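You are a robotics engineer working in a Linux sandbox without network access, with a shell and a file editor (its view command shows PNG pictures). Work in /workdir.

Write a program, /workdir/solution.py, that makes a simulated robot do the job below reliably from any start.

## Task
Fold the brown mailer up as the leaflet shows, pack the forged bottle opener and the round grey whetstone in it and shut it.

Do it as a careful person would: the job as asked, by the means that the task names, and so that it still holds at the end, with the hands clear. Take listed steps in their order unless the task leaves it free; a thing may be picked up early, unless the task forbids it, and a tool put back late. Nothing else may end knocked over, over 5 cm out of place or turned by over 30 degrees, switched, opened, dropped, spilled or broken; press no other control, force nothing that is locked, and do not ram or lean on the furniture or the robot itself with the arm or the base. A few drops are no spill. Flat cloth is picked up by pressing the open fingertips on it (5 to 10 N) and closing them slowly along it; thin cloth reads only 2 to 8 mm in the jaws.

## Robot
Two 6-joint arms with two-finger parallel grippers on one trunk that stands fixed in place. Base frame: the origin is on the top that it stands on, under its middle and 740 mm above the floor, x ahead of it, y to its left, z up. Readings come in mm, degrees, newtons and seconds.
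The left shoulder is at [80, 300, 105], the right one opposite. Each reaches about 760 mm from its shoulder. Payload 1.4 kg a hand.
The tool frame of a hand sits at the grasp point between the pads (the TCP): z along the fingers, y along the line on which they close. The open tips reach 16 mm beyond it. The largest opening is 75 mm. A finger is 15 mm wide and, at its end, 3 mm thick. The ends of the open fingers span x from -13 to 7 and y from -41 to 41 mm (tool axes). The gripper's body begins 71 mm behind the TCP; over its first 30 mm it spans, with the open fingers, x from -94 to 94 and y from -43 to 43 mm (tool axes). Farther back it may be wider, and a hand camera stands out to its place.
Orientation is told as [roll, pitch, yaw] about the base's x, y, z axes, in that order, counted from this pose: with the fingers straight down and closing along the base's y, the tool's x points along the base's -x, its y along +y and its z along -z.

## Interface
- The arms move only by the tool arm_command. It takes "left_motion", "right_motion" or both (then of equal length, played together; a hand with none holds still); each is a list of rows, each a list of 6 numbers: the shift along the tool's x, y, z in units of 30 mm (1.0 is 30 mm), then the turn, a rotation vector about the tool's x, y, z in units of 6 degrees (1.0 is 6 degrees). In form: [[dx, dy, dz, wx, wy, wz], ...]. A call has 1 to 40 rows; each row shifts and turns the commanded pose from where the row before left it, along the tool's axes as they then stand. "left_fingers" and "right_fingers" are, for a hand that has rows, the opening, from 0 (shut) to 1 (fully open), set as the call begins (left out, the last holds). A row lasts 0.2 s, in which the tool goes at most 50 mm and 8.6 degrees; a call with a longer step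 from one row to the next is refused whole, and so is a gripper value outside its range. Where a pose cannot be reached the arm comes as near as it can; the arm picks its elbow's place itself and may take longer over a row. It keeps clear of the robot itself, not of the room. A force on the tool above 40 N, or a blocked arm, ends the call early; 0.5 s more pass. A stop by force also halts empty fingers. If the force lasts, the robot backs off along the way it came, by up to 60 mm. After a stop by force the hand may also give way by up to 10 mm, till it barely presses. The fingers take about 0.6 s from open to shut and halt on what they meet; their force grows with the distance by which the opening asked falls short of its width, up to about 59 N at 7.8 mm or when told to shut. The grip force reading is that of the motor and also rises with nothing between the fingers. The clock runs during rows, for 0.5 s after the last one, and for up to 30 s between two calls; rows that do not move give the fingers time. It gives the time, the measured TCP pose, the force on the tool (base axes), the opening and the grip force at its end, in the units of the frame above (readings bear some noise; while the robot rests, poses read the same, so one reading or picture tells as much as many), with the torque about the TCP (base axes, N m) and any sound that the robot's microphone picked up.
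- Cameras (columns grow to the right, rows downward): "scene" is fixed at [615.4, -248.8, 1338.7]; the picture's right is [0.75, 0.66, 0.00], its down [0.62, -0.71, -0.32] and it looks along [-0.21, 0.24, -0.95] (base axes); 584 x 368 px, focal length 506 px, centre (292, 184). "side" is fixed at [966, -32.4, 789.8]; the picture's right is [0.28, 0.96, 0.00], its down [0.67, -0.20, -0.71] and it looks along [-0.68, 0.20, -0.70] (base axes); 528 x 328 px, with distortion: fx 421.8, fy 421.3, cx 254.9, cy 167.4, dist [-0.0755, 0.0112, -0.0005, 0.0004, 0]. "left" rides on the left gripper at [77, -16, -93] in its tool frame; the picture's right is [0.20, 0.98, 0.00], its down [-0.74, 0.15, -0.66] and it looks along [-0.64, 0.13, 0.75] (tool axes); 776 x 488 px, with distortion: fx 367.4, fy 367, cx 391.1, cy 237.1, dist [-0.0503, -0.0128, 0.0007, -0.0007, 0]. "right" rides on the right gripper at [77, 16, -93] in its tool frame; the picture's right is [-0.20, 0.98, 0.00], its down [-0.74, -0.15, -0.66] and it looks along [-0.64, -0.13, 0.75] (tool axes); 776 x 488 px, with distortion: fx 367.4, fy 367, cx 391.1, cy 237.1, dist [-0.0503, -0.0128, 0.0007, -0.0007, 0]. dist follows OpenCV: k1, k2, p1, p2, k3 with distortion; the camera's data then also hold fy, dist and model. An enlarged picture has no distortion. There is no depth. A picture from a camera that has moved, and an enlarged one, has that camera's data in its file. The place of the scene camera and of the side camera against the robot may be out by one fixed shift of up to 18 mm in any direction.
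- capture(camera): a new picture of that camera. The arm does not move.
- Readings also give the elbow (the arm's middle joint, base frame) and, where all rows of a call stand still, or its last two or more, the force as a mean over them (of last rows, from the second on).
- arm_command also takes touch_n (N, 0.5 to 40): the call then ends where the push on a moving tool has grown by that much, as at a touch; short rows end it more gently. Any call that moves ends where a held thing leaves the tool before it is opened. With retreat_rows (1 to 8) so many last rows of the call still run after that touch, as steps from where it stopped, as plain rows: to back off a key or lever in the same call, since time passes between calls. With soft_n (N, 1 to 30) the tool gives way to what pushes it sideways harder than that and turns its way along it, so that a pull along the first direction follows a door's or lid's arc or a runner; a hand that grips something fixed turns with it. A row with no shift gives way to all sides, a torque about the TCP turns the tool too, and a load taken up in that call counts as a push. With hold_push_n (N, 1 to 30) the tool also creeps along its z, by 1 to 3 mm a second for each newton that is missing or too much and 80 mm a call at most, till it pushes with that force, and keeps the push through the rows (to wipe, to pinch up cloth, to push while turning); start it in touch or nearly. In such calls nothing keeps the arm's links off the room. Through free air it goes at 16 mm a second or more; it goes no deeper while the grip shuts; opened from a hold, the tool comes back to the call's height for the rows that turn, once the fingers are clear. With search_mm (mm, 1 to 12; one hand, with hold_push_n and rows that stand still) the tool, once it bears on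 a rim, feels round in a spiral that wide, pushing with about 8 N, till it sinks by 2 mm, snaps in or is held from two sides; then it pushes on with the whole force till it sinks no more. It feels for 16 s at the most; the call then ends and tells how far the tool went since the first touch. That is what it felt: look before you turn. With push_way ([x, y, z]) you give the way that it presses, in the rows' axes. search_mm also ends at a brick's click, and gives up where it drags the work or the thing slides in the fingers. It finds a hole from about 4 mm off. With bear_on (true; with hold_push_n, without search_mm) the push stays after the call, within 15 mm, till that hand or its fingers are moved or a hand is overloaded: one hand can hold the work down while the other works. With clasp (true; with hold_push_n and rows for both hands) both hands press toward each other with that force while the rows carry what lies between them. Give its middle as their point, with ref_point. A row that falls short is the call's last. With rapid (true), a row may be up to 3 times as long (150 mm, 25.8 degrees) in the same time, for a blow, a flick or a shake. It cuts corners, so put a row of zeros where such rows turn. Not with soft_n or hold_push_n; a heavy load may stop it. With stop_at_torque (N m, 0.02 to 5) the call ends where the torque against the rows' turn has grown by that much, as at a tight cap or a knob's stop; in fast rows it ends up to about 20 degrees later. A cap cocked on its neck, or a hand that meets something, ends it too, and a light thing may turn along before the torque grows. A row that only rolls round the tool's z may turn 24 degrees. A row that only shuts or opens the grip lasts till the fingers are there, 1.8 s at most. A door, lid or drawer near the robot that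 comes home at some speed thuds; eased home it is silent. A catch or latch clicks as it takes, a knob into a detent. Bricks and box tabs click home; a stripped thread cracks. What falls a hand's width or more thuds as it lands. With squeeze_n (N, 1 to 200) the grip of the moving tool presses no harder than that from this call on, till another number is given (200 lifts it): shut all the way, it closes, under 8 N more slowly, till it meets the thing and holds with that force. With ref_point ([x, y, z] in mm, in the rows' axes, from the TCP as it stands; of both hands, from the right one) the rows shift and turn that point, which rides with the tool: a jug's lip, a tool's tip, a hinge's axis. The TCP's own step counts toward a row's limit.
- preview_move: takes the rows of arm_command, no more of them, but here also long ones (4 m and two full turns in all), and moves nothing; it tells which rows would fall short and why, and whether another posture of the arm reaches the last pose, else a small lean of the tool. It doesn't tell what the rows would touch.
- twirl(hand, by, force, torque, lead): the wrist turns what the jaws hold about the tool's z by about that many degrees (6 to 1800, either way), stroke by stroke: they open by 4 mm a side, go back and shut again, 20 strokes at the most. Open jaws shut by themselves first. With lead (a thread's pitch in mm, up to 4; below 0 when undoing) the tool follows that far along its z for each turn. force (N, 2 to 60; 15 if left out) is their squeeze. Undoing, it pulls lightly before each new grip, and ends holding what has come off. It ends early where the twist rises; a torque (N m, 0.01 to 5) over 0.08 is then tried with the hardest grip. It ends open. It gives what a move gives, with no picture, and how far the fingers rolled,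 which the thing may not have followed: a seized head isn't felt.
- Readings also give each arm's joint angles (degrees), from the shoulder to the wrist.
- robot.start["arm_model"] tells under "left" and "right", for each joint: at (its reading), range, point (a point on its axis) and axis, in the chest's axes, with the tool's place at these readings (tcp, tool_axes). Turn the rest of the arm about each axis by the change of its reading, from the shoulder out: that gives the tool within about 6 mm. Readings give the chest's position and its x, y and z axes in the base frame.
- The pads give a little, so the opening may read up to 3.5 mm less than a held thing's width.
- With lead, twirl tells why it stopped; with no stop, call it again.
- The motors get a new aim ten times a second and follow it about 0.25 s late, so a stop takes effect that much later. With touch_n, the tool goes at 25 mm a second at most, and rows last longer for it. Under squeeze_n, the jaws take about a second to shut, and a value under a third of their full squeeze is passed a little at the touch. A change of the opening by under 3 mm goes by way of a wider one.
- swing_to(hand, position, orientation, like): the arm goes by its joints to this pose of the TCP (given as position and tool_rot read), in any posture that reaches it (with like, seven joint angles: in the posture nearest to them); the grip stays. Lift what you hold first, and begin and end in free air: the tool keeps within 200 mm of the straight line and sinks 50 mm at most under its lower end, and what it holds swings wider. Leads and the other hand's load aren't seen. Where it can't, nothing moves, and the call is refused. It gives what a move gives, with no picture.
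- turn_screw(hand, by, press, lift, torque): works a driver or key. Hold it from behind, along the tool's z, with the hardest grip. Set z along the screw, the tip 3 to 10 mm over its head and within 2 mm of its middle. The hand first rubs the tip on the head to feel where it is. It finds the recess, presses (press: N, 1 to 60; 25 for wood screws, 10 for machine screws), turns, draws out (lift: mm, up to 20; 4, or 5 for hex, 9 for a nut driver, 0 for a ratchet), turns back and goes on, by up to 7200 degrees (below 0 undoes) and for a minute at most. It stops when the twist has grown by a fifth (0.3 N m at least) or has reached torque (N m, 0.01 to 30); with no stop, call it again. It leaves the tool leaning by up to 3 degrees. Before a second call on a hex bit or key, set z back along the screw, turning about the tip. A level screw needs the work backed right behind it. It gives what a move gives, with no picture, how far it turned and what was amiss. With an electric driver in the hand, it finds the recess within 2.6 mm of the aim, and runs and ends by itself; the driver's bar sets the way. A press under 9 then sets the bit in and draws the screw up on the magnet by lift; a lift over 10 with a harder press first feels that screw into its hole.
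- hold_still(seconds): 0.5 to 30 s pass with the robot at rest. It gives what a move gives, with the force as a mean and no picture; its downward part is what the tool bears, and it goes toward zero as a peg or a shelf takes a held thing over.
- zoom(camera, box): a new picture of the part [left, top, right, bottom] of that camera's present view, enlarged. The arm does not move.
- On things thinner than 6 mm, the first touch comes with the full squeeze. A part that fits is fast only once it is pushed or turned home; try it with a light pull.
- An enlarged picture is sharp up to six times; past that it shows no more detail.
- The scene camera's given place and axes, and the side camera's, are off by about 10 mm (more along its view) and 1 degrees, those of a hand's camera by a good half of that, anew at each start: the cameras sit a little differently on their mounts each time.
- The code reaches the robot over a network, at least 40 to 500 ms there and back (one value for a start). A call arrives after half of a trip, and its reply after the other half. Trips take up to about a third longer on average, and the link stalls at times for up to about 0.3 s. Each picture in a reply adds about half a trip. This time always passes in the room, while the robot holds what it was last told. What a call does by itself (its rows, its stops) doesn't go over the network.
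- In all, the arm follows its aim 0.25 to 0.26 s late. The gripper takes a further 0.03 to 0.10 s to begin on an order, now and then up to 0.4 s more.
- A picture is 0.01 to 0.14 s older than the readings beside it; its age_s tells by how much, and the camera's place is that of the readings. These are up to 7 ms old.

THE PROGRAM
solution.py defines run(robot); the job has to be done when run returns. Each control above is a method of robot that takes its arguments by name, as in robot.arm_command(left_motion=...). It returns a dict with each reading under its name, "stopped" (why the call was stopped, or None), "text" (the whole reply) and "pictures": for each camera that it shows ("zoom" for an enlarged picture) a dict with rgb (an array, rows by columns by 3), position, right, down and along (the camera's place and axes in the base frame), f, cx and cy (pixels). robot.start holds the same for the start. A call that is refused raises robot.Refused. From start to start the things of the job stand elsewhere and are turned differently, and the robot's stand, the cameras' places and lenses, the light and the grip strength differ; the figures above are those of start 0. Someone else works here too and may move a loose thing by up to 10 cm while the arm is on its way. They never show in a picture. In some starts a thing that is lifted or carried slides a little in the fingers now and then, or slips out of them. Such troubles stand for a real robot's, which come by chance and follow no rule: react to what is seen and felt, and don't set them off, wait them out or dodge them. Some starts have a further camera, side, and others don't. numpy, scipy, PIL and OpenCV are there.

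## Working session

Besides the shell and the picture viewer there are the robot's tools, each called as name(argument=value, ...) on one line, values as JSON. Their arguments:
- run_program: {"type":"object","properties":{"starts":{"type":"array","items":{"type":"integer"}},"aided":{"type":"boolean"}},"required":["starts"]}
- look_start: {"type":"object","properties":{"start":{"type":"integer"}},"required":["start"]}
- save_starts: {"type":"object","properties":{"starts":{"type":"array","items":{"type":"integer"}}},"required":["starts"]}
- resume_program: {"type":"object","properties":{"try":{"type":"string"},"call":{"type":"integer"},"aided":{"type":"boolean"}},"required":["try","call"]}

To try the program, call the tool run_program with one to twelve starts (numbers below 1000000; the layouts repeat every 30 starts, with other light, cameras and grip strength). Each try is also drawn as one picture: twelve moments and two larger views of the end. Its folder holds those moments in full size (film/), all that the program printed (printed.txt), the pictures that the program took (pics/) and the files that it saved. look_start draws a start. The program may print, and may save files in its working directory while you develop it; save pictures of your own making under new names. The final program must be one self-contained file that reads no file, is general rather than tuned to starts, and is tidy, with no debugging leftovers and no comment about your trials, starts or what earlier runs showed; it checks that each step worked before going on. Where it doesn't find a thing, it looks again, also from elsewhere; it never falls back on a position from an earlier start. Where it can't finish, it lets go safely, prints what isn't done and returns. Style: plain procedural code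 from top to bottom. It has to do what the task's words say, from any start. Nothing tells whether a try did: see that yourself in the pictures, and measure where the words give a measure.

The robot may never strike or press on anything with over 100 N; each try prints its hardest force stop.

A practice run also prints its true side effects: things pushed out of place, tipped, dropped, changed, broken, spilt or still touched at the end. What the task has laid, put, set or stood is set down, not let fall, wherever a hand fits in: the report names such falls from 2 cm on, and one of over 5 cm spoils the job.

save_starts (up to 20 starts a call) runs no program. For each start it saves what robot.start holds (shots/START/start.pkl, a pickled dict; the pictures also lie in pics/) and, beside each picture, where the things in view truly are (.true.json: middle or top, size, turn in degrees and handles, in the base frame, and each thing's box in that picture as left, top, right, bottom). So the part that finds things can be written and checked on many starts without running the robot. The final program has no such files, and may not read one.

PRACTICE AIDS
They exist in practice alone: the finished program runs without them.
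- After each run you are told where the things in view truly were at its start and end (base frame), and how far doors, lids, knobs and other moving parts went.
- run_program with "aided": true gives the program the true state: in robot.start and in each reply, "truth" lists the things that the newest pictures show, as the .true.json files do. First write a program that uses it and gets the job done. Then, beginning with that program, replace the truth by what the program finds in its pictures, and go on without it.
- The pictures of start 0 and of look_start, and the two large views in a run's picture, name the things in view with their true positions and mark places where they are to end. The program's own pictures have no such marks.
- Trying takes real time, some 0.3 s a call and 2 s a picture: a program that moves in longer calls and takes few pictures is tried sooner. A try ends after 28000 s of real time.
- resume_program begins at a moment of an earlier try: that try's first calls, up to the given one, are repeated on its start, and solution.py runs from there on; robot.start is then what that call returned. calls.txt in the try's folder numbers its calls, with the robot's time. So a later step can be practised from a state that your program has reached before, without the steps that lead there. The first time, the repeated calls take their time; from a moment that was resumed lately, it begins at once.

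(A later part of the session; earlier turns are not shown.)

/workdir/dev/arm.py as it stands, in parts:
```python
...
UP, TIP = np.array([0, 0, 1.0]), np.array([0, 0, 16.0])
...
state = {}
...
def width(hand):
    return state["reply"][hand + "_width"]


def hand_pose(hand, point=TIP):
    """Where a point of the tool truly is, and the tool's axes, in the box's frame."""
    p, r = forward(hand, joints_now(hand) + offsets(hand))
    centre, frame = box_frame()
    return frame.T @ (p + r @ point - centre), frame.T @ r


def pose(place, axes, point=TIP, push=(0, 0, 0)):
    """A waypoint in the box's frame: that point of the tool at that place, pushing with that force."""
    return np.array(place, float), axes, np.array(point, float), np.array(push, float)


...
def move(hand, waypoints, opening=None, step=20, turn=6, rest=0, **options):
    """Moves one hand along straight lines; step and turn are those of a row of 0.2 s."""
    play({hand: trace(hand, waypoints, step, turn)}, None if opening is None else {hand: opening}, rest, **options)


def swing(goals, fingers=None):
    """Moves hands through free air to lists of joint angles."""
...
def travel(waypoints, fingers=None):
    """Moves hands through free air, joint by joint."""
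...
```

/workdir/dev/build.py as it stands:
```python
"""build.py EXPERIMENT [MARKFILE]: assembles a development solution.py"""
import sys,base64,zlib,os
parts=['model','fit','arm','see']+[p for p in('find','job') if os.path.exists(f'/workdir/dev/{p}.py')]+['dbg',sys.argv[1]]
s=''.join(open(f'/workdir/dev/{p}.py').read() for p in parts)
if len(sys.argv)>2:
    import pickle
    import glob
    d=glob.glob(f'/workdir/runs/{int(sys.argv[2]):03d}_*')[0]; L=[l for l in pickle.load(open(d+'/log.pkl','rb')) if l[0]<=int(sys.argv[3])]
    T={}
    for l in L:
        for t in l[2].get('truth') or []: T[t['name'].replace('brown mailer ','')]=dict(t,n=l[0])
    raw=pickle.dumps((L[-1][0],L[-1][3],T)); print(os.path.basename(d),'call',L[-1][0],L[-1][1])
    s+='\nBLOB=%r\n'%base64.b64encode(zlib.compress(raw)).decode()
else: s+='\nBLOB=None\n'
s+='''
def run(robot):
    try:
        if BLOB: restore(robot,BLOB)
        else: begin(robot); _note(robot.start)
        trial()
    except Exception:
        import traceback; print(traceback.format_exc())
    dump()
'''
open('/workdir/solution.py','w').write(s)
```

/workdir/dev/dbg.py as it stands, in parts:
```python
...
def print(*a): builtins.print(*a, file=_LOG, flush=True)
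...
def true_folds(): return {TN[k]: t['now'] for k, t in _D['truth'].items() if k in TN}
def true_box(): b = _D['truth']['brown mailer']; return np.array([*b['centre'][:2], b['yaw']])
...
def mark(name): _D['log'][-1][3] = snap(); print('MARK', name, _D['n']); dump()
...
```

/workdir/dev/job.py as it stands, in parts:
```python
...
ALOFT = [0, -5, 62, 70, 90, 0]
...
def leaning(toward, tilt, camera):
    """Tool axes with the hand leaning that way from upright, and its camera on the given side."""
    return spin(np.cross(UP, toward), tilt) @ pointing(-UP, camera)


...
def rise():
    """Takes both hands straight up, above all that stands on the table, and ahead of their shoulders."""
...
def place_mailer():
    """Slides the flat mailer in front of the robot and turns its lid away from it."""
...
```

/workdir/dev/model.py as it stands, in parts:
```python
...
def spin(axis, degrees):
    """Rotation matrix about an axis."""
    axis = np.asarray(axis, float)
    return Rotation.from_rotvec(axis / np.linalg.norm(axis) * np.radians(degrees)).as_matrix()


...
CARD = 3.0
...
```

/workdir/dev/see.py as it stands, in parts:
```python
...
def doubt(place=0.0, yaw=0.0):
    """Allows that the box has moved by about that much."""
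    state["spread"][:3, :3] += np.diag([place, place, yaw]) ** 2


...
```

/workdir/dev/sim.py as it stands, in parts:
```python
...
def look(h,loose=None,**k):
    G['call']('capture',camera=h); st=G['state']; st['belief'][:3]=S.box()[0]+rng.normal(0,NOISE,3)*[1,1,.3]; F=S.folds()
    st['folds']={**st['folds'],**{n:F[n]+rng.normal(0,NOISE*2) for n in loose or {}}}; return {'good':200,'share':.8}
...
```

run_program(starts=[28,26], aided=true)

```text
start 28: the program ran to its end; ended at 253 s after 144 calls; force stops 0; side effects: post box is still touched; picture: runs/028_start28/film.png
truly, at the start (base frame, mm): brown mailer middle [217.0, -16.0, 2.0], turned 111.0 degrees; forged bottle opener middle [267.0, -305.0, 9.0], turned 65.0 degrees; brown mailer inside top [214.0, -17.0, 3.0], turned 111.0 degrees; round grey whetstone middle [241.0, 286.0, 9.0], turned -154.0 degrees; brown mailer left inner wall middle [288.0, -195.0, 2.0], turned to 0.0 degrees (shut 90.0, open 0.0); brown mailer left wall top middle [276.0, -165.0, 2.0], turned to 0.0 degrees (shut 90.0, open 0.0); brown mailer left outer wall middle [264.0, -135.0, 2.0], turned to -0.0 degrees (shut 90.0, open 0.0); brown mailer left front ear middle [336.0, -96.0, 2.0], turned to -0.0 degrees (shut 90.0, open 0.0); brown mailer right front ear middle [249.0, 123.0, 2.0], turned to -0.0 degrees (shut 90.0, open 0.0); brown mailer left back ear middle [186.0, -155.0, 2.0], turned to 0.0 degrees (shut 90.0, open 0.0); brown mailer right inner wall middle [147.0, 164.0, 2.0], turned to 0.0 degrees (shut 90.0, open 0.0); brown mailer right wall top middle [159.0, 134.0, 2.0], turned to 0.0 degrees (shut 90.0, open 0.0); brown mailer right outer wall middle [171.0, 103.0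, 2.0], turned to -0.0 degrees (shut 90.0, open 0.0); brown mailer front wall middle [294.0, 14.0, 2.0], turned to -0.0 degrees (shut 90.0, open 0.0); brown mailer left lid wing middle [106.0, -176.0, 2.0], turned to 0.0 degrees (shut 90.0, open 0.0); brown mailer back wall middle [141.0, -46.0, 2.0], turned to -0.0 degrees (shut 90.0, open 0.0)
truly, at the end (base frame, mm): brown mailer middle [242.0, 0.0, 2.0], turned -90.0 degrees; forged bottle opener middle [267.0, -305.0, 9.0], turned 65.0 degrees; brown mailer inside top [246.0, 0.0, 3.0], turned -90.0 degrees; round grey whetstone middle [241.0, 286.0, 9.0], turned -154.0 degrees; brown mailer front wall middle [164.0, 0.0, 16.0], turned to 28.8 degrees (shut 90.0, open 0.0); brown mailer right front ear middle [166.0, -118.0, 15.0], turned to 0.7 degrees (shut 90.0, open 0.0); brown mailer right outer wall middle [243.0, -128.0, 2.0], turned to 0.9 degrees (shut 90.0, open 0.0); brown mailer right wall top middle [243.0, -161.0, 3.0], turned to 0.2 degrees (shut 90.0, open 0.0); brown mailer back wall middle [325.0, 0.0, 2.0], turned to -0.1 degrees (shut 90.0, open 0.0); brown mailer left front ear middle [165.0, 117.0, 15.0], turned to 0.2 degrees (shut 90.0, open 0.0); brown mailer right inner wall middle [243.0, -193.0, 3.0], turned to -0.0 degrees (shut 90.0, open 0.0); brown mailer right back ear middle [324.0, -117.0, 2.0], turned to 0.4 degrees (shut 90.0, open 0.0); brown mailer left outer wall middle [242.0, 128.0, 2.0], turned to 0.1 degrees (shut 90.0, open 0.0); brown mailer left wall top middle [242.0, 161.0, 2.0], turned to 0.2 degrees (shut 90.0, open 0.0); brown mailer left back ear middle [322.0, 118.0, 2.0], turned to 0.5 degrees (shut 90.0, open 0.0); brown mailer lid middle [405.0, 1.0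, 0.0], turned to -1.2 degrees (shut 90.0, open 0.0)
truly, parts that move: brown mailer left inner wall turns from 90 (shut) to 0 (open) degrees: 0 at the start, 0 to 0 on the way, -0 at the end; brown mailer left wall top turns from 90 (shut) to 0 (open) degrees: 0 at the start, 0 to 0.6 on the way, 0.2 at the end; brown mailer left outer wall turns from 90 (shut) to 0 (open) degrees: -0 at the start, -0.4 to 0.1 on the way, 0.1 at the end; brown mailer left front ear turns from 90 (shut) to 0 (open) degrees: -0 at the start, -0 to 0.2 on the way, 0.2 at the end; brown mailer right front ear turns from 90 (shut) to 0 (open) degrees: -0 at the start, -0 to 0.8 on the way, 0.7 at the end; brown mailer left back ear turns from 90 (shut) to 0 (open) degrees: 0 at the start, 0 to 0.5 on the way, 0.5 at the end; brown mailer right inner wall turns from 90 (shut) to 0 (open) degrees: 0 at the start, 0 to 0 on the way, -0 at the end; brown mailer right wall top turns from 90 (shut) to 0 (open) degrees: 0 at the start, 0 to 0.4 on the way, 0.2 at the end

start 26: the program ran to its end; ended at 210 s after 147 calls; force stops 0; side effects: none; picture: runs/028_start26/film.png
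truly, at the start (base frame, mm): brown mailer middle [181.0, 28.0, 2.0], turned 66.0 degrees; forged bottle opener middle [218.0, -428.0, 9.0], turned -115.0 degrees; brown mailer inside top [177.0, 30.0, 3.0], turned 66.0 degrees; round grey whetstone middle [204.0, 360.0, 9.0], turned 132.0 degrees; brown mailer right inner wall middle [260.0, 204.0, 2.0], turned to 0.0 degrees (shut 90.0, open 0.0); brown mailer right wall top middle [247.0, 175.0, 2.0], turned to 0.0 degrees (shut 90.0, open 0.0); brown mailer right front ear middle [302.0, 103.0, 2.0], turned to -0.0 degrees (shut 90.0, open 0.0); brown mailer right outer wall middle [233.0, 145.0, 2.0], turned to -0.0 degrees (shut 90.0, open 0.0); brown mailer right back ear middle [155.0, 169.0, 2.0], turned to 0.0 degrees (shut 90.0, open 0.0); brown mailer front wall middle [255.0, -5.0, 2.0], turned to -0.0 degrees (shut 90.0, open 0.0); brown mailer right lid wing middle [77.0, 194.0, 2.0], turned to 0.0 degrees (shut 90.0, open 0.0); brown mailer left front ear middle [206.0, -112.0, 2.0], turned to -0.0 degrees (shut 90.0, open 0.0); brown mailer left inner wall middle [101.0, -148.0, 2.0], turned to 0.0 degrees (shut 90.0, open 0.0); brown mailer back wall middle [106.0, 62.0, 2.0], turned to -0.0 degrees (shut 90.0, open 0.0); brown mailer left wall top middle [115.0, -118.0, 2.0], turned to 0.0 degrees (shut 90.0, open 0.0); brown mailer left outer wall middle [128.0, -89.0, 2.0], turned to -0.0 degrees (shut 90.0, open 0.0)
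truly, at the end (base frame, mm): brown mailer middle [239.0, 5.0, 2.0], turned -90.0 degrees; forged bottle opener middle [218.0, -428.0, 9.0], turned -115.0 degrees; brown mailer inside top [243.0, 5.0, 3.0], turned -90.0 degrees; round grey whetstone middle [204.0, 360.0, 9.0], turned 132.0 degrees; brown mailer right front ear middle [163.0, -114.0, 16.0], turned to 0.5 degrees (shut 90.0, open 0.0); brown mailer front wall middle [161.0, 4.0, 16.0], turned to 29.7 degrees (shut 90.0, open 0.0); brown mailer right outer wall middle [240.0, -123.0, 2.0], turned to 0.1 degrees (shut 90.0, open 0.0); brown mailer right wall top middle [241.0, -156.0, 2.0], turned to 0.5 degrees (shut 90.0, open 0.0); brown mailer right back ear middle [321.0, -113.0, 2.0], turned to 0.3 degrees (shut 90.0, open 0.0); brown mailer back wall middle [322.0, 5.0, 2.0], turned to -0.1 degrees (shut 90.0, open 0.0); brown mailer right inner wall middle [241.0, -189.0, 2.0], turned to -0.0 degrees (shut 90.0, open 0.0); brown mailer left front ear middle [162.0, 122.0, 16.0], turned to 0.2 degrees (shut 90.0, open 0.0); brown mailer left outer wall middle [238.0, 133.0, 2.0], turned to 0.1 degrees (shut 90.0, open 0.0); brown mailer right lid wing middle [403.0, -103.0, 0.0], turned to 0.2 degrees (shut 90.0, open 0.0); brown mailer lid middle [402.0, 6.0, 0.0], turned to -1.3 degrees (shut 90.0, open 0.0); brown mailer left back ear middle [319.0, 123.0, 2.0], turned to 0.1 degrees (shut 90.0, open 0.0)
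truly, parts that move: brown mailer right inner wall turns from 90 (shut) to 0 (open) degrees: 0 at the start, 0 to 0 on the way, -0 at the end; brown mailer right wall top turns from 90 (shut) to 0 (open) degrees: 0 at the start, 0 to 0.7 on the way, 0.5 at the end; brown mailer right front ear turns from 90 (shut) to 0 (open) degrees: -0 at the start, -0 to 0.5 on the way, 0.5 at the end; brown mailer right outer wall turns from 90 (shut) to 0 (open) degrees: -0 at the start, -0.2 to 0.7 on the way, 0.1 at the end; brown mailer right back ear turns from 90 (shut) to 0 (open) degrees: 0 at the start, 0 to 14.6 on the way, 0.3 at the end; brown mailer front wall turns from 90 (shut) to 0 (open) degrees: -0 at the start, -0 to 59.5 on the way, 29.7 at the end; brown mailer right lid wing turns from 90 (shut) to 0 (open) degrees: 0 at the start, 0 to 0.2 on the way, 0.2 at the end; brown mailer left front ear turns from 90 (shut) to 0 (open) degrees: -0 at the start, -0 to 0.3 on the way, 0.2 at the end
```

```bash
cd /workdir; for d in runs/028*; do echo $d; cut -c1-230 $d/log.txt | grep -v '^  *[~^]' | grep -v 'look.*good'; done
```

```text
runs/028_start26
slid #13 t17 | box [261 -11  57] 2.0 0 
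slid #24 t30 | box [249 -46  12] 2.0 0 
slid #33 t40 | box [226 -41 -25] 2.0 0 
slid #42 t50 | box [207 -23 -58] 2.0 0 
slid #51 t59 | box [196  -1 -89] 2.0 0 
slid #60 t67 | box [231   3 -90] 2.0 0 
MARK placed 60
  landed -2.6 #66 t78 R [112.2  72.1   0.4] z [-0.33, -0.05, -0.94] w 74.7 dq [ 0.2  0.  -0.1  1.   0.4  0.2] | box [231   3 -90] 2.0 0 
  pinched 70.4 #67 t80 R [112.3  72.2   1. ] z [-0.33, -0.05, -0.94] w 74.1 dq [-0.1  0.  -0.3  0.8  0.3  0. ] | box [231   3 -90] 2.0 0 
  rolled 69.8 18 #68 t84 R [112.5  64.8   9.7] z [-0.34, 0.18, -0.92] w 60.7 dq [ 0.3 -0.9  0.4  1.2 -0.2  0.9] | box [232   3 -90] 2.0 0 
  landed -2.6 #74 t90 R [114.1  73.9   0.9] z [-0.32, -0.04, -0.95] w 75.0 dq [ 0.  -0.2 -0.1  0.8  0.9  0.2] | box [232   3 -90] 2.0 0 
  pinched 70.4 #75 t92 R [114.3  72.3   1.4] z [-0.33, -0.04, -0.94] w 71.4 dq [-0.2 -0.3  0.   0.7  0.7  0. ] | box [232   3 -90] 2.0 0 
  rolled 69.8 19 #76 t97 R [113.6  65.7  10.1] z [-0.33, 0.19, -0.93] w 60.4 dq [ 0.2 -0.6  0.   1.7  0.1  0.6] | box [233   3 -90] 2.0 0 
  landed -2.6 #82 t103 R [112.9  74.7   0.6] z [-0.33, -0.04, -0.94] w 74.8 dq [-0.1  0.1 -0.3  0.8  0.6  0.2] | box [232   3 -90] 2.0 0 
  pinched 70.4 #83 t105 R [112.9  72.7   1.4] z [-0.34, -0.04, -0.94] w 69.8 dq [-0.2 -0.4  0.2  0.2  0.5  0.4] | box [232   3 -90] 2.0 0 
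  rolled 69.8 18 #84 t110 R [112.1  70.   10.7] z [-0.34, 0.19, -0.92] w 68.9 dq [-0.1 -0.6  0.1  0.6  0.   0.5] | box [232   3 -90] 2.0 0 back ear+=14 back=13
  landed -2.6 #90 t116 R [114.2  74.6   0.3] z [-0.32, -0.04, -0.95] w 74.9 dq [ 0.1 -0.2  0.1  0.5  1.1  0. ] | box [232   3 -90] 2.0 0 lid=-2
  pinched 70.4 #91 t118 R [114.   72.5   1.1] z [-0.33, -0.03, -0.94] w 69.6 dq [ 0.  -0.7  0.6 -0.   1.1  0.2] | box [232   3 -90] 2.0 0 lid=-2
  rolled 69.8 18 #92 t122 R [113.2  69.9   9.9] z [-0.33, 0.19, -0.92] w 68.6 dq [ 0.1 -0.6  0.2  0.6  0.6  0.3] | box [232   3 -90] 2.0 0 back ear+=14 back=13 lid=-2
  landed -2.6 #98 t128 R [113.7  73.4  -0.2] z [-0.33, -0.04, -0.94] w 74.6 dq [-0.  -0.1  0.2  0.6  0.6 -0.1] | box [232   3 -90] 2.0 0 lid=-2
  pinched 70.4 #99 t130 R [113.6  72.1   0.5] z [-0.33, -0.04, -0.94] w 70.9 dq [-0.1 -0.1  0.1  0.6  0.6 -0. ] | box [232   3 -90] 2.0 0 lid=-2
  rolled 69.8 18 #100 t134 R [113.6  66.2   8.6] z [-0.33, 0.18, -0.92] w 60.9 dq [ 0.3 -0.9  0.7  0.7  0.3  0.6] | box [233   3 -90] 2.0 0 lid=-2
  landed -2.6 #106 t140 R [113.   73.2   0.1] z [-0.33, -0.04, -0.94] w 75.1 dq [ 0.1 -0.  -0.   0.7  0.7  0.3] | box [233   4 -90] 2.0 0 lid=-2
  pinched 70.4 #107 t142 R [113.2  71.3   1. ] z [-0.33, -0.04, -0.94] w 71.3 dq [-0.1 -0.5  0.4  0.2  0.6  0.7] | box [233   4 -90] 2.0 0 lid=-2
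  rolled 69.8 18 #108 t147 R [112.7  68.4   9.9] z [-0.34, 0.19, -0.92] w 70.2 dq [-0.  -0.8  0.4  0.6 -0.   0.7] | box [233   4 -90] 2.0 0 back ear+=15 back=13 lid=-2
prised #112 t151 R [140.2  64.9  88.9] z [-0.34, 0.1, -0.93] w 74.7 dq [ 0.3 -0.4  0.7 -0.5  0.1 -0.2] | box [233   4 -90] 2.0 0 lid=-2
MARK back 112
  landed -2.6 #117 t158 R [ 42.4 -81.7   0.5] z [-0.16, 0.02, -0.99] w 74.7 dq [-0.   0.2 -0.3  1.1 -1.  -0.2] | box [232   4 -90] 2.0 0 lid=-2
  pinched 70.4 #118 t160 R [ 42.5 -80.1   0.6] z [-0.16, 0.03, -0.99] w 68.1 dq [ 0.2  0.4 -0.5  1.3 -0.7  0.1] | box [231   4 -90] 2.0 0 lid=-2
  rolled 69.9 18 #119 t164 R [ 42.  -78.4   8.9] z [-0.16, -0.23, -0.96] w 60.7 dq [ 0.2  0.6 -0.3  1.  -0.5 -0.1] | box [229   4 -91] 2.0 0 lid=-2
  landed -2.4 #125 t171 R [ 43.  -81.9   0.8] z [-0.17, 0.02, -0.99] w 74.3 dq [ 0.1 -0.2  0.1  0.8 -0.8  0. ] | box [229   4 -91] 2.0 0 lid=-2
  pinched 70.4 #126 t172 R [ 43.3 -79.3   0.7] z [-0.15, 0.02, -0.99] w 68.1 dq [ 0.1  0.4 -0.5  1.4 -0.6  0.2] | box [228   4 -91] 2.0 0 lid=-2
  rolled 69.6 23 #127 t177 R [ 43.9 -76.4  11.1] z [-0.15, -0.28, -0.95] w 67.3 dq [ 0.3  0.3 -0.1  1.   0.3 -0.2] | box [228   4 -91] 2.0 0 front=22 lid=-2
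  landed -0.8 #133 t183 R [ 43.1 -82.1   1.4] z [-0.16, 0.0, -0.99] w 74.9 dq [ 0.3 -0.1  0.1  0.8 -0.5  0.2] | box [228   4 -91] 2.0 0 front=6 lid=-2
  pinched 70.1 #134 t185 R [ 43.8 -77.6   1.3] z [-0.15, 0.01, -0.99] w 68.1 dq [ 0.3  0.3 -0.2  1.2  0.2  0.3] | box [227   4 -91] 2.0 0 front=6 lid=-2
  rolled 66.5 50 #135 t191 R [ 44.8 -68.9  19.3] z [-0.15, -0.59, -0.79] w 57.2 dq [ 0.1  0.6  0.1  0.9  0.6 -0.4] | box [229   4 -91] 2.0 0 front=19 lid=-2
  landed 6.1 #141 t198 R [ 41.6 -80.7   6.3] z [-0.17, -0.12, -0.98] w 74.9 dq [ 0.3 -0.  -0.   0.6 -0.4 -0.1] | box [231   4 -91] 2.0 0 front=19 lid=-2
  pinched 69.4 #142 t200 R [ 42.3 -76.    5.4] z [-0.15, -0.11, -0.98] w 67.5 dq [ 0.3  0.5 -0.5  1.1  0.3  0. ] | box [230   4 -91] 2.0 0 front=19 lid=-1
  rolled 63.4 68 #143 t205 R [ 43.3 -65.4  23.7] z [-0.16, -0.74, -0.65] w 54.4 dq [ 0.3  0.5  0.3  0.7  0.  -0.8] | box [235   4 -90] 2.0 0 front=60 lid=-1
prised #147 t210 R [ 56.3 -39.6  97.1] z [-0.17, -0.4, -0.9] w 74.7 dq [ 0.1 -0.   0.4 -0.1 -0.  -0.1] | box [239   5 -90] 2.0 0 front=30 lid=-1
MARK front 147
runs/028_start28
slid #13 t19 | box [276  14 113] 2.0 0 
slid #24 t36 | box [258  52 166] 2.0 0 
slid #33 t50 | box [ 228   45 -154] 2.0 0 
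slid #42 t63 | box [ 206   25 -120] 2.0 0 
slid #51 t75 | box [196   3 -89] 2.0 0 
slid #60 t86 | box [230  -1 -89] 2.0 0 
MARK placed 60
  landed -2.6 #66 t100 R [113.1  74.5   0.8] z [-0.33, -0.05, -0.94] w 74.7 dq [-0.   0.2 -0.4  1.   0.7  0. ] | box [230   0 -89] 2.0 0 
  pinched 70.4 #67 t102 R [113.5  72.2   1.6] z [-0.33, -0.04, -0.94] w 69.7 dq [-0.2 -0.3  0.1  0.6  0.4  0.2] | box [230   0 -89] 2.0 0 
  rolled 69.8 18 #68 t107 R [112.4  69.9  11.6] z [-0.34, 0.18, -0.92] w 69.1 dq [-0.3 -0.4 -0.4  1.3 -0.1  0.5] | box [230   0 -89] 2.0 0 back=13 back ear+=13
  landed -2.6 #74 t115 R [113.8  73.3   0. ] z [-0.32, -0.05, -0.94] w 74.9 dq [ 0.   0.  -0.1  0.9  0.8 -0.2] | box [230   0 -89] 2.0 0 lid=-2
  pinched 70.4 #75 t117 R [114.   71.3   0.6] z [-0.32, -0.04, -0.95] w 70.6 dq [ 0.2 -0.5  0.4  0.3  1.2  0.4] | box [230   0 -89] 2.0 0 lid=-2
  rolled 69.8 18 #76 t122 R [113.3  68.9  10.3] z [-0.34, 0.18, -0.92] w 70.0 dq [-0.4 -0.6  0.1  1.  -0.4  0.2] | box [230   0 -89] 2.0 0 back=13 back ear+=14 lid=-2
  landed -2.6 #82 t130 R [112.9  74.1   0.2] z [-0.33, -0.05, -0.94] w 74.9 dq [-0.2  0.  -0.1  0.6  0.3 -0.1] | box [230   0 -89] 2.0 0 lid=-2
  pinched 70.4 #83 t132 R [112.9  72.3   1. ] z [-0.34, -0.04, -0.94] w 68.5 dq [-0.2 -0.4  0.3  0.2  0.4  0.4] | box [230   0 -89] 2.0 0 lid=-2
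  rolled 69.8 18 #84 t137 R [112.2  70.1  10.5] z [-0.33, 0.19, -0.92] w 67.6 dq [ 0.  -0.4 -0.1  0.8  0.4  0.6] | box [230   0 -89] 2.0 0 back=13 back ear+=15 lid=-2
  landed -2.6 #90 t145 R [112.4  73.2  -0.1] z [-0.33, -0.05, -0.94] w 74.9 dq [-0.   0.  -0.   0.6  0.3 -0.1] | box [230  -1 -89] 2.0 0 lid=-2
  pinched 70.4 #91 t147 R [112.8  71.5   0.4] z [-0.33, -0.05, -0.94] w 71.0 dq [-0.2 -0.  -0.   0.5  0.3  0.5] | box [230  -1 -89] 2.0 0 lid=-2
  rolled 69.8 18 #92 t152 R [112.2  69.6  10. ] z [-0.34, 0.19, -0.92] w 68.6 dq [-0.1 -0.4  0.   0.7  0.1  0.6] | box [230  -1 -89] 2.0 0 back=13 back ear+=13 lid=-2
  landed -2.6 #98 t160 R [111.6  73.7   0.2] z [-0.33, -0.04, -0.94] w 75.0 dq [ 0.2  0.  -0.1  0.5  0.5  0.1] | box [230  -1 -89] 2.0 0 lid=-2
  pinched 70.4 #99 t162 R [111.7  72.    1. ] z [-0.33, -0.03, -0.94] w 70.2 dq [ 0.3 -0.6  0.5 -0.2  0.9  0.7] | box [230  -1 -89] 2.0 0 lid=-2
  rolled 69.8 18 #100 t167 R [111.5  66.6   9.3] z [-0.34, 0.18, -0.92] w 61.2 dq [ 0.3 -0.6  0.3  0.9 -0.1  0.5] | box [230  -1 -89] 2.0 0 back ear+=1 lid=-2
  landed -2.6 #106 t175 R [113.2  73.3   0.2] z [-0.32, -0.04, -0.95] w 75.0 dq [ 0.3 -0.2  0.1  0.6  1.1  0. ] | box [230  -1 -89] 2.0 0 back ear+=1 lid=-2
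  pinched 70.4 #107 t178 R [113.7  71.6   0.6] z [-0.32, -0.04, -0.95] w 70.8 dq [ 0.2 -0.1 -0.1  0.7  1.1  0.3] | box [230  -1 -89] 2.0 0 back ear+=1 lid=-2
  rolled 69.8 18 #108 t182 R [112.8  69.9  10.1] z [-0.33, 0.19, -0.92] w 68.3 dq [ 0.  -0.5  0.1  0.7  0.5  0.5] | box [230  -1 -89] 2.0 0 back=13 back ear+=13 lid=-1
prised #112 t188 R [139.7  65.7  90. ] z [-0.35, 0.1, -0.93] w 75.1 dq [ 0.2 -0.3  0.3 -0.3 -0.  -0. ] | box [230  -1 -89] 2.0 0 lid=-2
MARK back 112
  landed -2.6 #117 t196 R [ 42.1 -81.3   1.1] z [-0.17, 0.03, -0.99] w 74.5 dq [ 0.1 -0.1 -0.1  0.9 -0.6 -0.1] | box [230  -1 -89] 2.0 0 lid=-2
  pinched 70.4 #118 t198 R [ 42.6 -79.4   1. ] z [-0.16, 0.03, -0.99] w 68.6 dq [ 0.1  0.3 -0.6  1.5 -0.7  0.1] | box [228  -1 -89] 2.0 0 lid=-2
  rolled 69.9 18 #119 t203 R [ 42.8 -76.4   8.2] z [-0.15, -0.22, -0.96] w 61.0 dq [ 0.2  0.6 -0.3  0.9  0.2 -0. ] | box [227  -1 -89] 2.0 0 lid=-2
  landed -2.3 #125 t211 R [ 42.  -80.4   1.1] z [-0.16, 0.02, -0.99] w 74.8 dq [-0.1  0.3 -0.5  1.2 -0.7 -0.1] | box [227  -2 -89] 2.0 0 lid=-2
  pinched 70.4 #126 t213 R [ 42.4 -78.7   1. ] z [-0.16, 0.02, -0.99] w 69.7 dq [ 0.   0.4 -0.6  1.3 -0.6  0.3] | box [226  -2 -89] 2.0 0 lid=-1
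  rolled 69.5 25 #127 t218 R [ 43.1 -75.7  11.6] z [-0.15, -0.3, -0.94] w 67.9 dq [ 0.4  0.5 -0.3  1.   0.6  0.1] | box [226  -2 -89] 2.0 0 front=23 lid=-1
  landed -0.4 #133 t226 R [ 43.  -80.5   2. ] z [-0.16, -0.0, -0.99] w 74.9 dq [ 0.2  0.1 -0.2  1.  -0.1  0.1] | box [226  -2 -89] 2.0 0 front=7 lid=-1
  pinched 70.0 #134 t229 R [ 43.9 -76.7   1.7] z [-0.15, 0.0, -0.99] w 69.6 dq [ 0.1  0.4 -0.4  1.3  0.2 -0. ] | box [225  -2 -89] 2.0 0 front=7 lid=-1
  rolled 66.1 53 #135 t234 R [ 44.2 -69.3  18.9] z [-0.15, -0.61, -0.78] w 56.6 dq [ 0.1  1.3 -0.3  1.2  0.3 -0.5] | box [232  -1 -89] 2.0 0 front=20 lid=-1
  landed 6.9 #141 t243 R [ 43.4 -79.7   7.3] z [-0.16, -0.13, -0.98] w 74.7 dq [ 0.1 -0.1 -0.1  1.  -0.1 -0. ] | box [238   0 -90] 2.0 0 front=19 lid=-1
  pinched 69.4 #142 t246 R [ 43.2 -76.4   6.9] z [-0.16, -0.13, -0.98] w 67.1 dq [-0.1  0.4 -0.5  1.4 -0.3 -0.2] | box [237   0 -90] 2.0 0 front=20 lid=-1
  rolled 63.4 68 #143 t251 R [ 42.5 -66.8  25.6] z [-0.15, -0.74, -0.65] w 54.2 dq [ 0.5  0.5  0.2  1.1 -0.1 -0.7] | box [242   0 -90] 2.0 0 front=58 lid=-1
Traceback (most recent call last):
  File "solution.py", line 935, in run
    trial()
  File "solution.py", line 927, in trial
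    prise('right',['front'],np.array([40,-52.5,0]),-Y,58.6,X,10,28,68); mark('front')
  File "solution.py", line 862, in prise
    move(hand, [rolled(end, 75, -1, 3), rolled(end, 75, 30)], step=10)
  File "solution.py", line 435, in move
    play({hand: trace(hand, waypoints, step, turn)}, None if opening is None else {hand: opening}, rest, **options)
  File "solution.py", line 380, in trace
    raise Stuck("the %s arm cannot reach its way" % hand)
<run_path>.Stuck: the right arm cannot reach its way
```

```bash
cd /workdir; cat > dev/e15.py <<'E'
def once(hand,names,crease,out,length,camera,tilt,start,push,squeeze,push2,peak=15,first=False,span=70.5):
    flat, axis, loose = leaning(camera, tilt, camera), np.cross(out, UP), {}
    side = -np.sign(flat[:, 1] @ out); inset=span-length
    def rolled(roll, opening, back=0, force=0):
        axes = spin(axis, roll) @ flat
        return pose(crease - inset * out + (CARD - 1) * UP - back * axes[:, 2], axes, TIP + side * opening / 2 * Y, -force * UP)
    if first: travel({hand: [rolled(start, 75, 70), rolled(start, 75, 25)]}, {hand: 75}); look(hand)
    move(hand, [rolled(start, 75, 25), rolled(start, 75, 8)], step=10); look(hand)
    move(hand, [rolled(start, 75), rolled(start, 75, 0, push)], step=5)
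    def tips():
        return [round(float(hand_pose(hand,TIP+k*side*width(hand)/2*Y)[0][2]),1) for k in (1,-1)]
    o=[tips()]
    move(hand, [rolled(start, span, 0, push)], 50, rest=6, squeeze_n=squeeze); o+=[width(hand),state['reply'][hand+'_grip_force']]
    move(hand, [rolled(start, span, 0, push2)], rest=2); o+=[width(hand),state['reply'][hand+'_grip_force'],tips()]
    move(hand, [rolled(peak*0.8-2.6, span-1, 0, push2)], turn=3, rest=1); o+=[width(hand),'=> %.0f'%true_folds()[names[0]]]
    print('TRY',names[0],(start,push,squeeze,push2),*o)
    move(hand, [rolled(0, span, 0, 10)], turn=4)
    move(hand, [rolled(0, 75, 0, 10)], 75, rest=1, squeeze_n=200)
    move(hand, [rolled(0, 75, -1, 3), rolled(0, 75, 25)], step=10); doubt(2,1)
def trial():
    state['belief'][:3]=true_box(); state['spread'][:3,:3]=np.diag([3,3,1])**2
    rise(); place_mailer(); swing({'left':[ALOFT]}); mark('placed')
    P=[(-2.6,18,11,18),(-4.5,18,11,18),(-3.5,10,11,22),(-3.5,24,16,24),(-1.5,18,11,18),(-3.5,20,8,20)]
    for i,p in enumerate(P): once('right',['back'],np.array([110,52.5,0]),Y,55.5,X,20,*p,first=i==0)
    travel({'right':[pose([100,0,80],leaning(X,15,X))]})
    for i,p in enumerate(P): once('right',['front'],np.array([40,-52.5,0]),-Y,58.6,X,10,*p,peak=12,first=i==0)
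E
python3 dev/build.py e15;  python3 dev/sim.py 217 -16 111 | cut -c1-200 | tail -5
```

```text
   SIM SELF -14 right fingA/right post
   SIM HIT {'right finger1 1/post': 13.4}
   SIM SELF -16 right fingA/right post
   SIM HIT {'right finger1 1/post': 11.3, 'right finger1 0/post': 13.3}
 sim 277 s, real 29 s
```

run_program(starts=[28,26,17,21], aided=true)

```text
start 28: the program ran to its end; ended at 235 s after 151 calls; force stops 1, the hardest at 40 N; side effects: post box is still touched; picture: runs/029_start28/film.png
truly, at the start (base frame, mm): brown mailer middle [217.0, -16.0, 2.0], turned 111.0 degrees; forged bottle opener middle [267.0, -305.0, 9.0], turned 65.0 degrees; brown mailer inside top [214.0, -17.0, 3.0], turned 111.0 degrees; round grey whetstone middle [241.0, 286.0, 9.0], turned -154.0 degrees; brown mailer left inner wall middle [288.0, -195.0, 2.0], turned to 0.0 degrees (shut 90.0, open 0.0); brown mailer left wall top middle [276.0, -165.0, 2.0], turned to 0.0 degrees (shut 90.0, open 0.0); brown mailer left outer wall middle [264.0, -135.0, 2.0], turned to -0.0 degrees (shut 90.0, open 0.0); brown mailer left front ear middle [336.0, -96.0, 2.0], turned to -0.0 degrees (shut 90.0, open 0.0); brown mailer right front ear middle [249.0, 123.0, 2.0], turned to -0.0 degrees (shut 90.0, open 0.0); brown mailer left back ear middle [186.0, -155.0, 2.0], turned to 0.0 degrees (shut 90.0, open 0.0); brown mailer right inner wall middle [147.0, 164.0, 2.0], turned to 0.0 degrees (shut 90.0, open 0.0); brown mailer right wall top middle [159.0, 134.0, 2.0], turned to 0.0 degrees (shut 90.0, open 0.0); brown mailer right outer wall middle [171.0, 103.0, 2.0], turned to -0.0 degrees (shut 90.0, open 0.0); brown mailer front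 wall middle [294.0, 14.0, 2.0], turned to -0.0 degrees (shut 90.0, open 0.0); brown mailer left lid wing middle [106.0, -176.0, 2.0], turned to 0.0 degrees (shut 90.0, open 0.0); brown mailer back wall middle [141.0, -46.0, 2.0], turned to -0.0 degrees (shut 90.0, open 0.0)
truly, at the end (base frame, mm): brown mailer middle [230.0, 1.0, 2.0], turned -89.0 degrees; forged bottle opener middle [267.0, -305.0, 9.0], turned 65.0 degrees; brown mailer inside top [234.0, 1.0, 3.0], turned -89.0 degrees; round grey whetstone middle [241.0, 286.0, 9.0], turned -154.0 degrees; brown mailer front wall middle [149.0, 0.0, 2.0], turned to 0.8 degrees (shut 90.0, open 0.0); brown mailer right front ear middle [152.0, -118.0, 2.0], turned to 0.4 degrees (shut 90.0, open 0.0); brown mailer right outer wall middle [232.0, -127.0, 2.0], turned to 0.4 degrees (shut 90.0, open 0.0); brown mailer right wall top middle [233.0, -160.0, 2.0], turned to 0.8 degrees (shut 90.0, open 0.0); brown mailer left front ear middle [148.0, 118.0, 2.0], turned to 0.3 degrees (shut 90.0, open 0.0); brown mailer back wall middle [313.0, 2.0, 2.0], turned to -0.0 degrees (shut 90.0, open 0.0); brown mailer right inner wall middle [233.0, -192.0, 3.0], turned to 0.9 degrees (shut 90.0, open 0.0); brown mailer right back ear middle [313.0, -116.0, 2.0], turned to 0.4 degrees (shut 90.0, open 0.0); brown mailer left outer wall middle [229.0, 129.0, 2.0], turned to 0.1 degrees (shut 90.0, open 0.0); brown mailer left wall top middle [228.0, 162.0, 2.0], turned to 0.4 degrees (shut 90.0, open 0.0); brown mailer left back ear middle [309.0, 120.0, 2.0], turned to 0.2 degrees (shut 90.0, open 0.0); brown mailer lid middle [393.0, 3.0, 1.0], turned to -1.1 degrees (shut 90.0, open 0.0)
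truly, parts that move: brown mailer left inner wall turns from 90 (shut) to 0 (open) degrees: 0 at the start, 0 to 0 on the way, 0 at the end; brown mailer left wall top turns from 90 (shut) to 0 (open) degrees: 0 at the start, 0 to 0.7 on the way, 0.4 at the end; brown mailer left outer wall turns from 90 (shut) to 0 (open) degrees: -0 at the start, -0.2 to 0.2 on the way, 0.1 at the end; brown mailer left front ear turns from 90 (shut) to 0 (open) degrees: -0 at the start, -0 to 0.3 on the way, 0.3 at the end; brown mailer right front ear turns from 90 (shut) to 0 (open) degrees: -0 at the start, -0 to 0.4 on the way, 0.4 at the end; brown mailer left back ear turns from 90 (shut) to 0 (open) degrees: 0 at the start, 0 to 0.3 on the way, 0.2 at the end; brown mailer right inner wall turns from 90 (shut) to 0 (open) degrees: 0 at the start, 0 to 1 on the way, 0.9 at the end; brown mailer right wall top turns from 90 (shut) to 0 (open) degrees: 0 at the start, 0 to 1.2 on the way, 0.8 at the end

start 26: the program ran to its end; ended at 154 s after 124 calls; force stops 1, the hardest at 40 N; side effects: post box is still touched; picture: runs/029_start26/film.png
truly, at the start (base frame, mm): brown mailer middle [181.0, 28.0, 2.0], turned 66.0 degrees; forged bottle opener middle [218.0, -428.0, 9.0], turned -115.0 degrees; brown mailer inside top [177.0, 30.0, 3.0], turned 66.0 degrees; round grey whetstone middle [204.0, 360.0, 9.0], turned 132.0 degrees; brown mailer right inner wall middle [260.0, 204.0, 2.0], turned to 0.0 degrees (shut 90.0, open 0.0); brown mailer right wall top middle [247.0, 175.0, 2.0], turned to 0.0 degrees (shut 90.0, open 0.0); brown mailer right front ear middle [302.0, 103.0, 2.0], turned to -0.0 degrees (shut 90.0, open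 0.0); brown mailer right outer wall middle [233.0, 145.0, 2.0], turned to -0.0 degrees (shut 90.0, open 0.0); brown mailer right back ear middle [155.0, 169.0, 2.0], turned to 0.0 degrees (shut 90.0, open 0.0); brown mailer front wall middle [255.0, -5.0, 2.0], turned to -0.0 degrees (shut 90.0, open 0.0); brown mailer right lid wing middle [77.0, 194.0, 2.0], turned to 0.0 degrees (shut 90.0, open 0.0); brown mailer left front ear middle [206.0, -112.0, 2.0], turned to -0.0 degrees (shut 90.0, open 0.0); brown mailer left inner wall middle [101.0, -148.0, 2.0], turned to 0.0 degrees (shut 90.0, open 0.0); brown mailer back wall middle [106.0, 62.0, 2.0], turned to -0.0 degrees (shut 90.0, open 0.0); brown mailer left wall top middle [115.0, -118.0, 2.0], turned to 0.0 degrees (shut 90.0, open 0.0); brown mailer left outer wall middle [128.0, -89.0, 2.0], turned to -0.0 degrees (shut 90.0, open 0.0)
truly, at the end (base frame, mm): brown mailer middle [240.0, 3.0, 2.0], turned -89.0 degrees; forged bottle opener middle [218.0, -428.0, 9.0], turned -115.0 degrees; brown mailer inside top [244.0, 3.0, 3.0], turned -89.0 degrees; round grey whetstone middle [204.0, 360.0, 9.0], turned 132.0 degrees; brown mailer front wall middle [159.0, 1.0, 2.0], turned to 0.7 degrees (shut 90.0, open 0.0); brown mailer right front ear middle [163.0, -117.0, 2.0], turned to 0.6 degrees (shut 90.0, open 0.0); brown mailer right outer wall middle [243.0, -125.0, 2.0], turned to 0.4 degrees (shut 90.0, open 0.0); brown mailer right wall top middle [244.0, -158.0, 2.0], turned to 0.8 degrees (shut 90.0, open 0.0); brown mailer left front ear middle [157.0, 119.0, 2.0], turned to 0.4 degrees (shut 90.0, open 0.0); brown mailer back wall middle [322.0, 5.0, 2.0], turned to -0.0 degrees (shut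 90.0, open 0.0); brown mailer right inner wall middle [245.0, -190.0, 3.0], turned to 0.5 degrees (shut 90.0, open 0.0); brown mailer right back ear middle [324.0, -113.0, 2.0], turned to 0.1 degrees (shut 90.0, open 0.0); brown mailer left outer wall middle [237.0, 131.0, 2.0], turned to 0.0 degrees (shut 90.0, open 0.0); brown mailer left wall top middle [236.0, 164.0, 2.0], turned to 0.2 degrees (shut 90.0, open 0.0); brown mailer left back ear middle [318.0, 123.0, 2.0], turned to 0.1 degrees (shut 90.0, open 0.0); brown mailer lid middle [403.0, 7.0, 1.0], turned to -0.8 degrees (shut 90.0, open 0.0)
truly, parts that move: brown mailer right inner wall turns from 90 (shut) to 0 (open) degrees: 0 at the start, 0 to 0.6 on the way, 0.5 at the end; brown mailer right wall top turns from 90 (shut) to 0 (open) degrees: 0 at the start, 0 to 1.2 on the way, 0.8 at the end; brown mailer right front ear turns from 90 (shut) to 0 (open) degrees: -0 at the start, -0 to 0.6 on the way, 0.6 at the end; brown mailer right outer wall turns from 90 (shut) to 0 (open) degrees: -0 at the start, -2.7 to 0.4 on the way, 0.4 at the end; brown mailer right back ear turns from 90 (shut) to 0 (open) degrees: 0 at the start, -0.1 to 11.3 on the way, 0.1 at the end; brown mailer front wall turns from 90 (shut) to 0 (open) degrees: -0 at the start, -0 to 0.7 on the way, 0.7 at the end; brown mailer right lid wing turns from 90 (shut) to 0 (open) degrees: 0 at the start, 0 to 0.4 on the way, 0.4 at the end; brown mailer left front ear turns from 90 (shut) to 0 (open) degrees: -0 at the start, -0 to 0.5 on the way, 0.4 at the end

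start 17: the program ran to its end; ended at 270 s after 169 calls; force stops 1, the hardest at 40 N; side effects: post box is still touched; picture: runs/029_start17/film.png
truly, at the start (base frame, mm): brown mailer middle [186.0, 3.0, 2.0], turned 74.0 degrees; forged bottle opener middle [228.0, -311.0, 9.0], turned -116.0 degrees; brown mailer inside top [182.0, 5.0, 3.0], turned 74.0 degrees; round grey whetstone middle [188.0, 446.0, 9.0], turned -30.0 degrees; brown mailer left front ear middle [230.0, -132.0, 2.0], turned to -0.0 degrees (shut 90.0, open 0.0); brown mailer left inner wall middle [132.0, -182.0, 2.0], turned to 0.0 degrees (shut 90.0, open 0.0); brown mailer left wall top middle [141.0, -151.0, 2.0], turned to 0.0 degrees (shut 90.0, open 0.0); brown mailer left outer wall middle [150.0, -120.0, 2.0], turned to -0.0 degrees (shut 90.0, open 0.0); brown mailer front wall middle [264.0, -19.0, 2.0], turned to -0.0 degrees (shut 90.0, open 0.0); brown mailer right inner wall middle [240.0, 189.0, 2.0], turned to 0.0 degrees (shut 90.0, open 0.0); brown mailer left back ear middle [76.0, -87.0, 2.0], turned to 0.0 degrees (shut 90.0, open 0.0); brown mailer right wall top middle [231.0, 158.0, 2.0], turned to 0.0 degrees (shut 90.0, open 0.0); brown mailer right front ear middle [296.0, 94.0, 2.0], turned to -0.0 degrees (shut 90.0, open 0.0); brown mailer right lid wing middle [60.0, 153.0, 2.0], turned to 0.0 degrees (shut 90.0, open 0.0); brown mailer right back ear middle [141.0, 139.0, 2.0], turned to 0.0 degrees (shut 90.0, open 0.0); brown mailer right outer wall middle [222.0, 126.0, 2.0], turned to -0.0 degrees (shut 90.0, open 0.0)
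truly, at the end (base frame, mm): brown mailer middle [227.0, 7.0, 2.0], turned -89.0 degrees; forged bottle opener middle [228.0, -311.0, 9.0], turned -116.0 degrees; brown mailer inside top [231.0, 7.0, 3.0], turned -89.0 degrees; round grey whetstone middle [188.0, 446.0, 9.0], turned -30.0 degrees; brown mailer front wall middle [145.0, 4.0, 2.0], turned to 0.9 degrees (shut 90.0, open 0.0); brown mailer right front ear middle [149.0, -113.0, 2.0], turned to 0.4 degrees (shut 90.0, open 0.0); brown mailer right outer wall middle [230.0, -121.0, 2.0], turned to 0.4 degrees (shut 90.0, open 0.0); brown mailer right wall top middle [231.0, -154.0, 2.0], turned to 0.7 degrees (shut 90.0, open 0.0); brown mailer left front ear middle [143.0, 122.0, 2.0], turned to 0.1 degrees (shut 90.0, open 0.0); brown mailer right inner wall middle [232.0, -187.0, 3.0], turned to 0.7 degrees (shut 90.0, open 0.0); brown mailer back wall middle [309.0, 9.0, 2.0], turned to -0.0 degrees (shut 90.0, open 0.0); brown mailer right back ear middle [310.0, -109.0, 2.0], turned to 1.1 degrees (shut 90.0, open 0.0); brown mailer left outer wall middle [224.0, 134.0, 2.0], turned to 0.1 degrees (shut 90.0, open 0.0); brown mailer left wall top middle [223.0, 167.0, 2.0], turned to 0.2 degrees (shut 90.0, open 0.0); brown mailer left back ear middle [304.0, 126.0, 2.0], turned to 0.1 degrees (shut 90.0, open 0.0); brown mailer lid middle [389.0, 11.0, 1.0], turned to -0.8 degrees (shut 90.0, open 0.0)
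truly, parts that move: brown mailer left front ear turns from 90 (shut) to 0 (open) degrees: -0 at the start, -0 to 0.1 on the way, 0.1 at the end; brown mailer left inner wall turns from 90 (shut) to 0 (open) degrees: 0 at the start, 0 to 0 on the way, -0 at the end; brown mailer left wall top turns from 90 (shut) to 0 (open) degrees: 0 at the start, 0 to 0.5 on the way, 0.2 at the end; brown mailer left outer wall turns from 90 (shut) to 0 (open) degrees: -0 at the start, -0 to 0.2 on the way, 0.1 at the end; brown mailer front wall turns from 90 (shut) to 0 (open) degrees: -0 at the start, -0 to 12.1 on the way, 0.9 at the end; brown mailer right inner wall turns from 90 (shut) to 0 (open) degrees: 0 at the start, 0 to 1 on the way, 0.7 at the end; brown mailer left back ear turns from 90 (shut) to 0 (open) degrees: 0 at the start, -0.1 to 0.7 on the way, 0.1 at the end; brown mailer right wall top turns from 90 (shut) to 0 (open) degrees: 0 at the start, 0 to 1.2 on the way, 0.7 at the end

start 21: the program ran to its end; ended at 259 s after 185 calls; force stops 0; side effects: none; picture: runs/029_start21/film.png
truly, at the start (base frame, mm): brown mailer middle [210.0, -157.0, 2.0], turned 102.0 degrees; forged bottle opener middle [47.0, -572.0, 9.0], turned -84.0 degrees; brown mailer inside top [206.0, -158.0, 3.0], turned 102.0 degrees; round grey whetstone middle [169.0, 132.0, 9.0], turned -23.0 degrees; brown mailer left front ear middle [313.0, -256.0, 2.0], turned to -0.0 degrees (shut 90.0, open 0.0); brown mailer left wall top middle [242.0, -314.0, 2.0], turned to 0.0 degrees (shut 90.0, open 0.0); brown mailer left inner wall middle [249.0, -346.0, 2.0], turned to 0.0 degrees (shut 90.0, open 0.0); brown mailer left outer wall middle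 [236.0, -282.0, 2.0], turned to -0.0 degrees (shut 90.0, open 0.0); brown mailer front wall middle [290.0, -140.0, 2.0], turned to -0.0 degrees (shut 90.0, open 0.0); brown mailer left back ear middle [155.0, -289.0, 2.0], turned to 0.0 degrees (shut 90.0, open 0.0); brown mailer back wall middle [129.0, -174.0, 2.0], turned to -0.0 degrees (shut 90.0, open 0.0); brown mailer right front ear middle [265.0, -25.0, 2.0], turned to -0.0 degrees (shut 90.0, open 0.0); brown mailer left lid wing middle [72.0, -296.0, 2.0], turned to 0.0 degrees (shut 90.0, open 0.0); brown mailer right outer wall middle [184.0, -32.0, 2.0], turned to -0.0 degrees (shut 90.0, open 0.0); brown mailer right inner wall middle [170.0, 32.0, 2.0], turned to 0.0 degrees (shut 90.0, open 0.0); brown mailer lid middle [51.0, -190.0, 2.0], turned to -0.0 degrees (shut 90.0, open 0.0)
truly, at the end (base frame, mm): brown mailer middle [227.0, -1.0, 2.0], turned -89.0 degrees; forged bottle opener middle [47.0, -572.0, 9.0], turned -84.0 degrees; brown mailer inside top [231.0, -1.0, 3.0], turned -89.0 degrees; round grey whetstone middle [135.0, 250.0, 9.0], turned -72.0 degrees; brown mailer front wall middle [145.0, -3.0, 2.0], turned to 0.1 degrees (shut 90.0, open 0.0); brown mailer right front ear middle [150.0, -121.0, 2.0], turned to 1.2 degrees (shut 90.0, open 0.0); brown mailer right outer wall middle [230.0, -129.0, 2.0], turned to 0.0 degrees (shut 90.0, open 0.0); brown mailer right wall top middle [231.0, -162.0, 2.0], turned to 0.6 degrees (shut 90.0, open 0.0); brown mailer left front ear middle [144.0, 115.0, 2.0], turned to 0.3 degrees (shut 90.0, open 0.0); brown mailer back wall middle [309.0, 1.0, 2.0], turned to -0.1 degrees (shut 90.0, open 0.0); brown mailer right inner wall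 middle [232.0, -194.0, 2.0], turned to 0.8 degrees (shut 90.0, open 0.0); brown mailer right back ear middle [311.0, -117.0, 2.0], turned to 0.9 degrees (shut 90.0, open 0.0); brown mailer left outer wall middle [224.0, 127.0, 2.0], turned to 0.2 degrees (shut 90.0, open 0.0); brown mailer left wall top middle [223.0, 160.0, 2.0], turned to 0.2 degrees (shut 90.0, open 0.0); brown mailer left back ear middle [305.0, 119.0, 2.0], turned to 0.4 degrees (shut 90.0, open 0.0); brown mailer lid middle [390.0, 3.0, 1.0], turned to -0.8 degrees (shut 90.0, open 0.0)
truly, parts that move: brown mailer left front ear turns from 90 (shut) to 0 (open) degrees: -0 at the start, -0 to 0.3 on the way, 0.3 at the end; brown mailer left wall top turns from 90 (shut) to 0 (open) degrees: 0 at the start, 0 to 0.4 on the way, 0.2 at the end; brown mailer left inner wall turns from 90 (shut) to 0 (open) degrees: 0 at the start, 0 to 0 on the way, -0 at the end; brown mailer left outer wall turns from 90 (shut) to 0 (open) degrees: -0 at the start, -0 to 0.2 on the way, 0.2 at the end; brown mailer front wall turns from 90 (shut) to 0 (open) degrees: -0 at the start, -0.6 to 11.9 on the way, 0.1 at the end; brown mailer left back ear turns from 90 (shut) to 0 (open) degrees: 0 at the start, 0 to 0.4 on the way, 0.4 at the end; brown mailer back wall turns from 90 (shut) to 0 (open) degrees: -0 at the start, -1.8 to 13.5 on the way, -0.1 at the end; brown mailer right front ear turns from 90 (shut) to 0 (open) degrees: -0 at the start, -0 to 1.5 on the way, 1.2 at the end
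```

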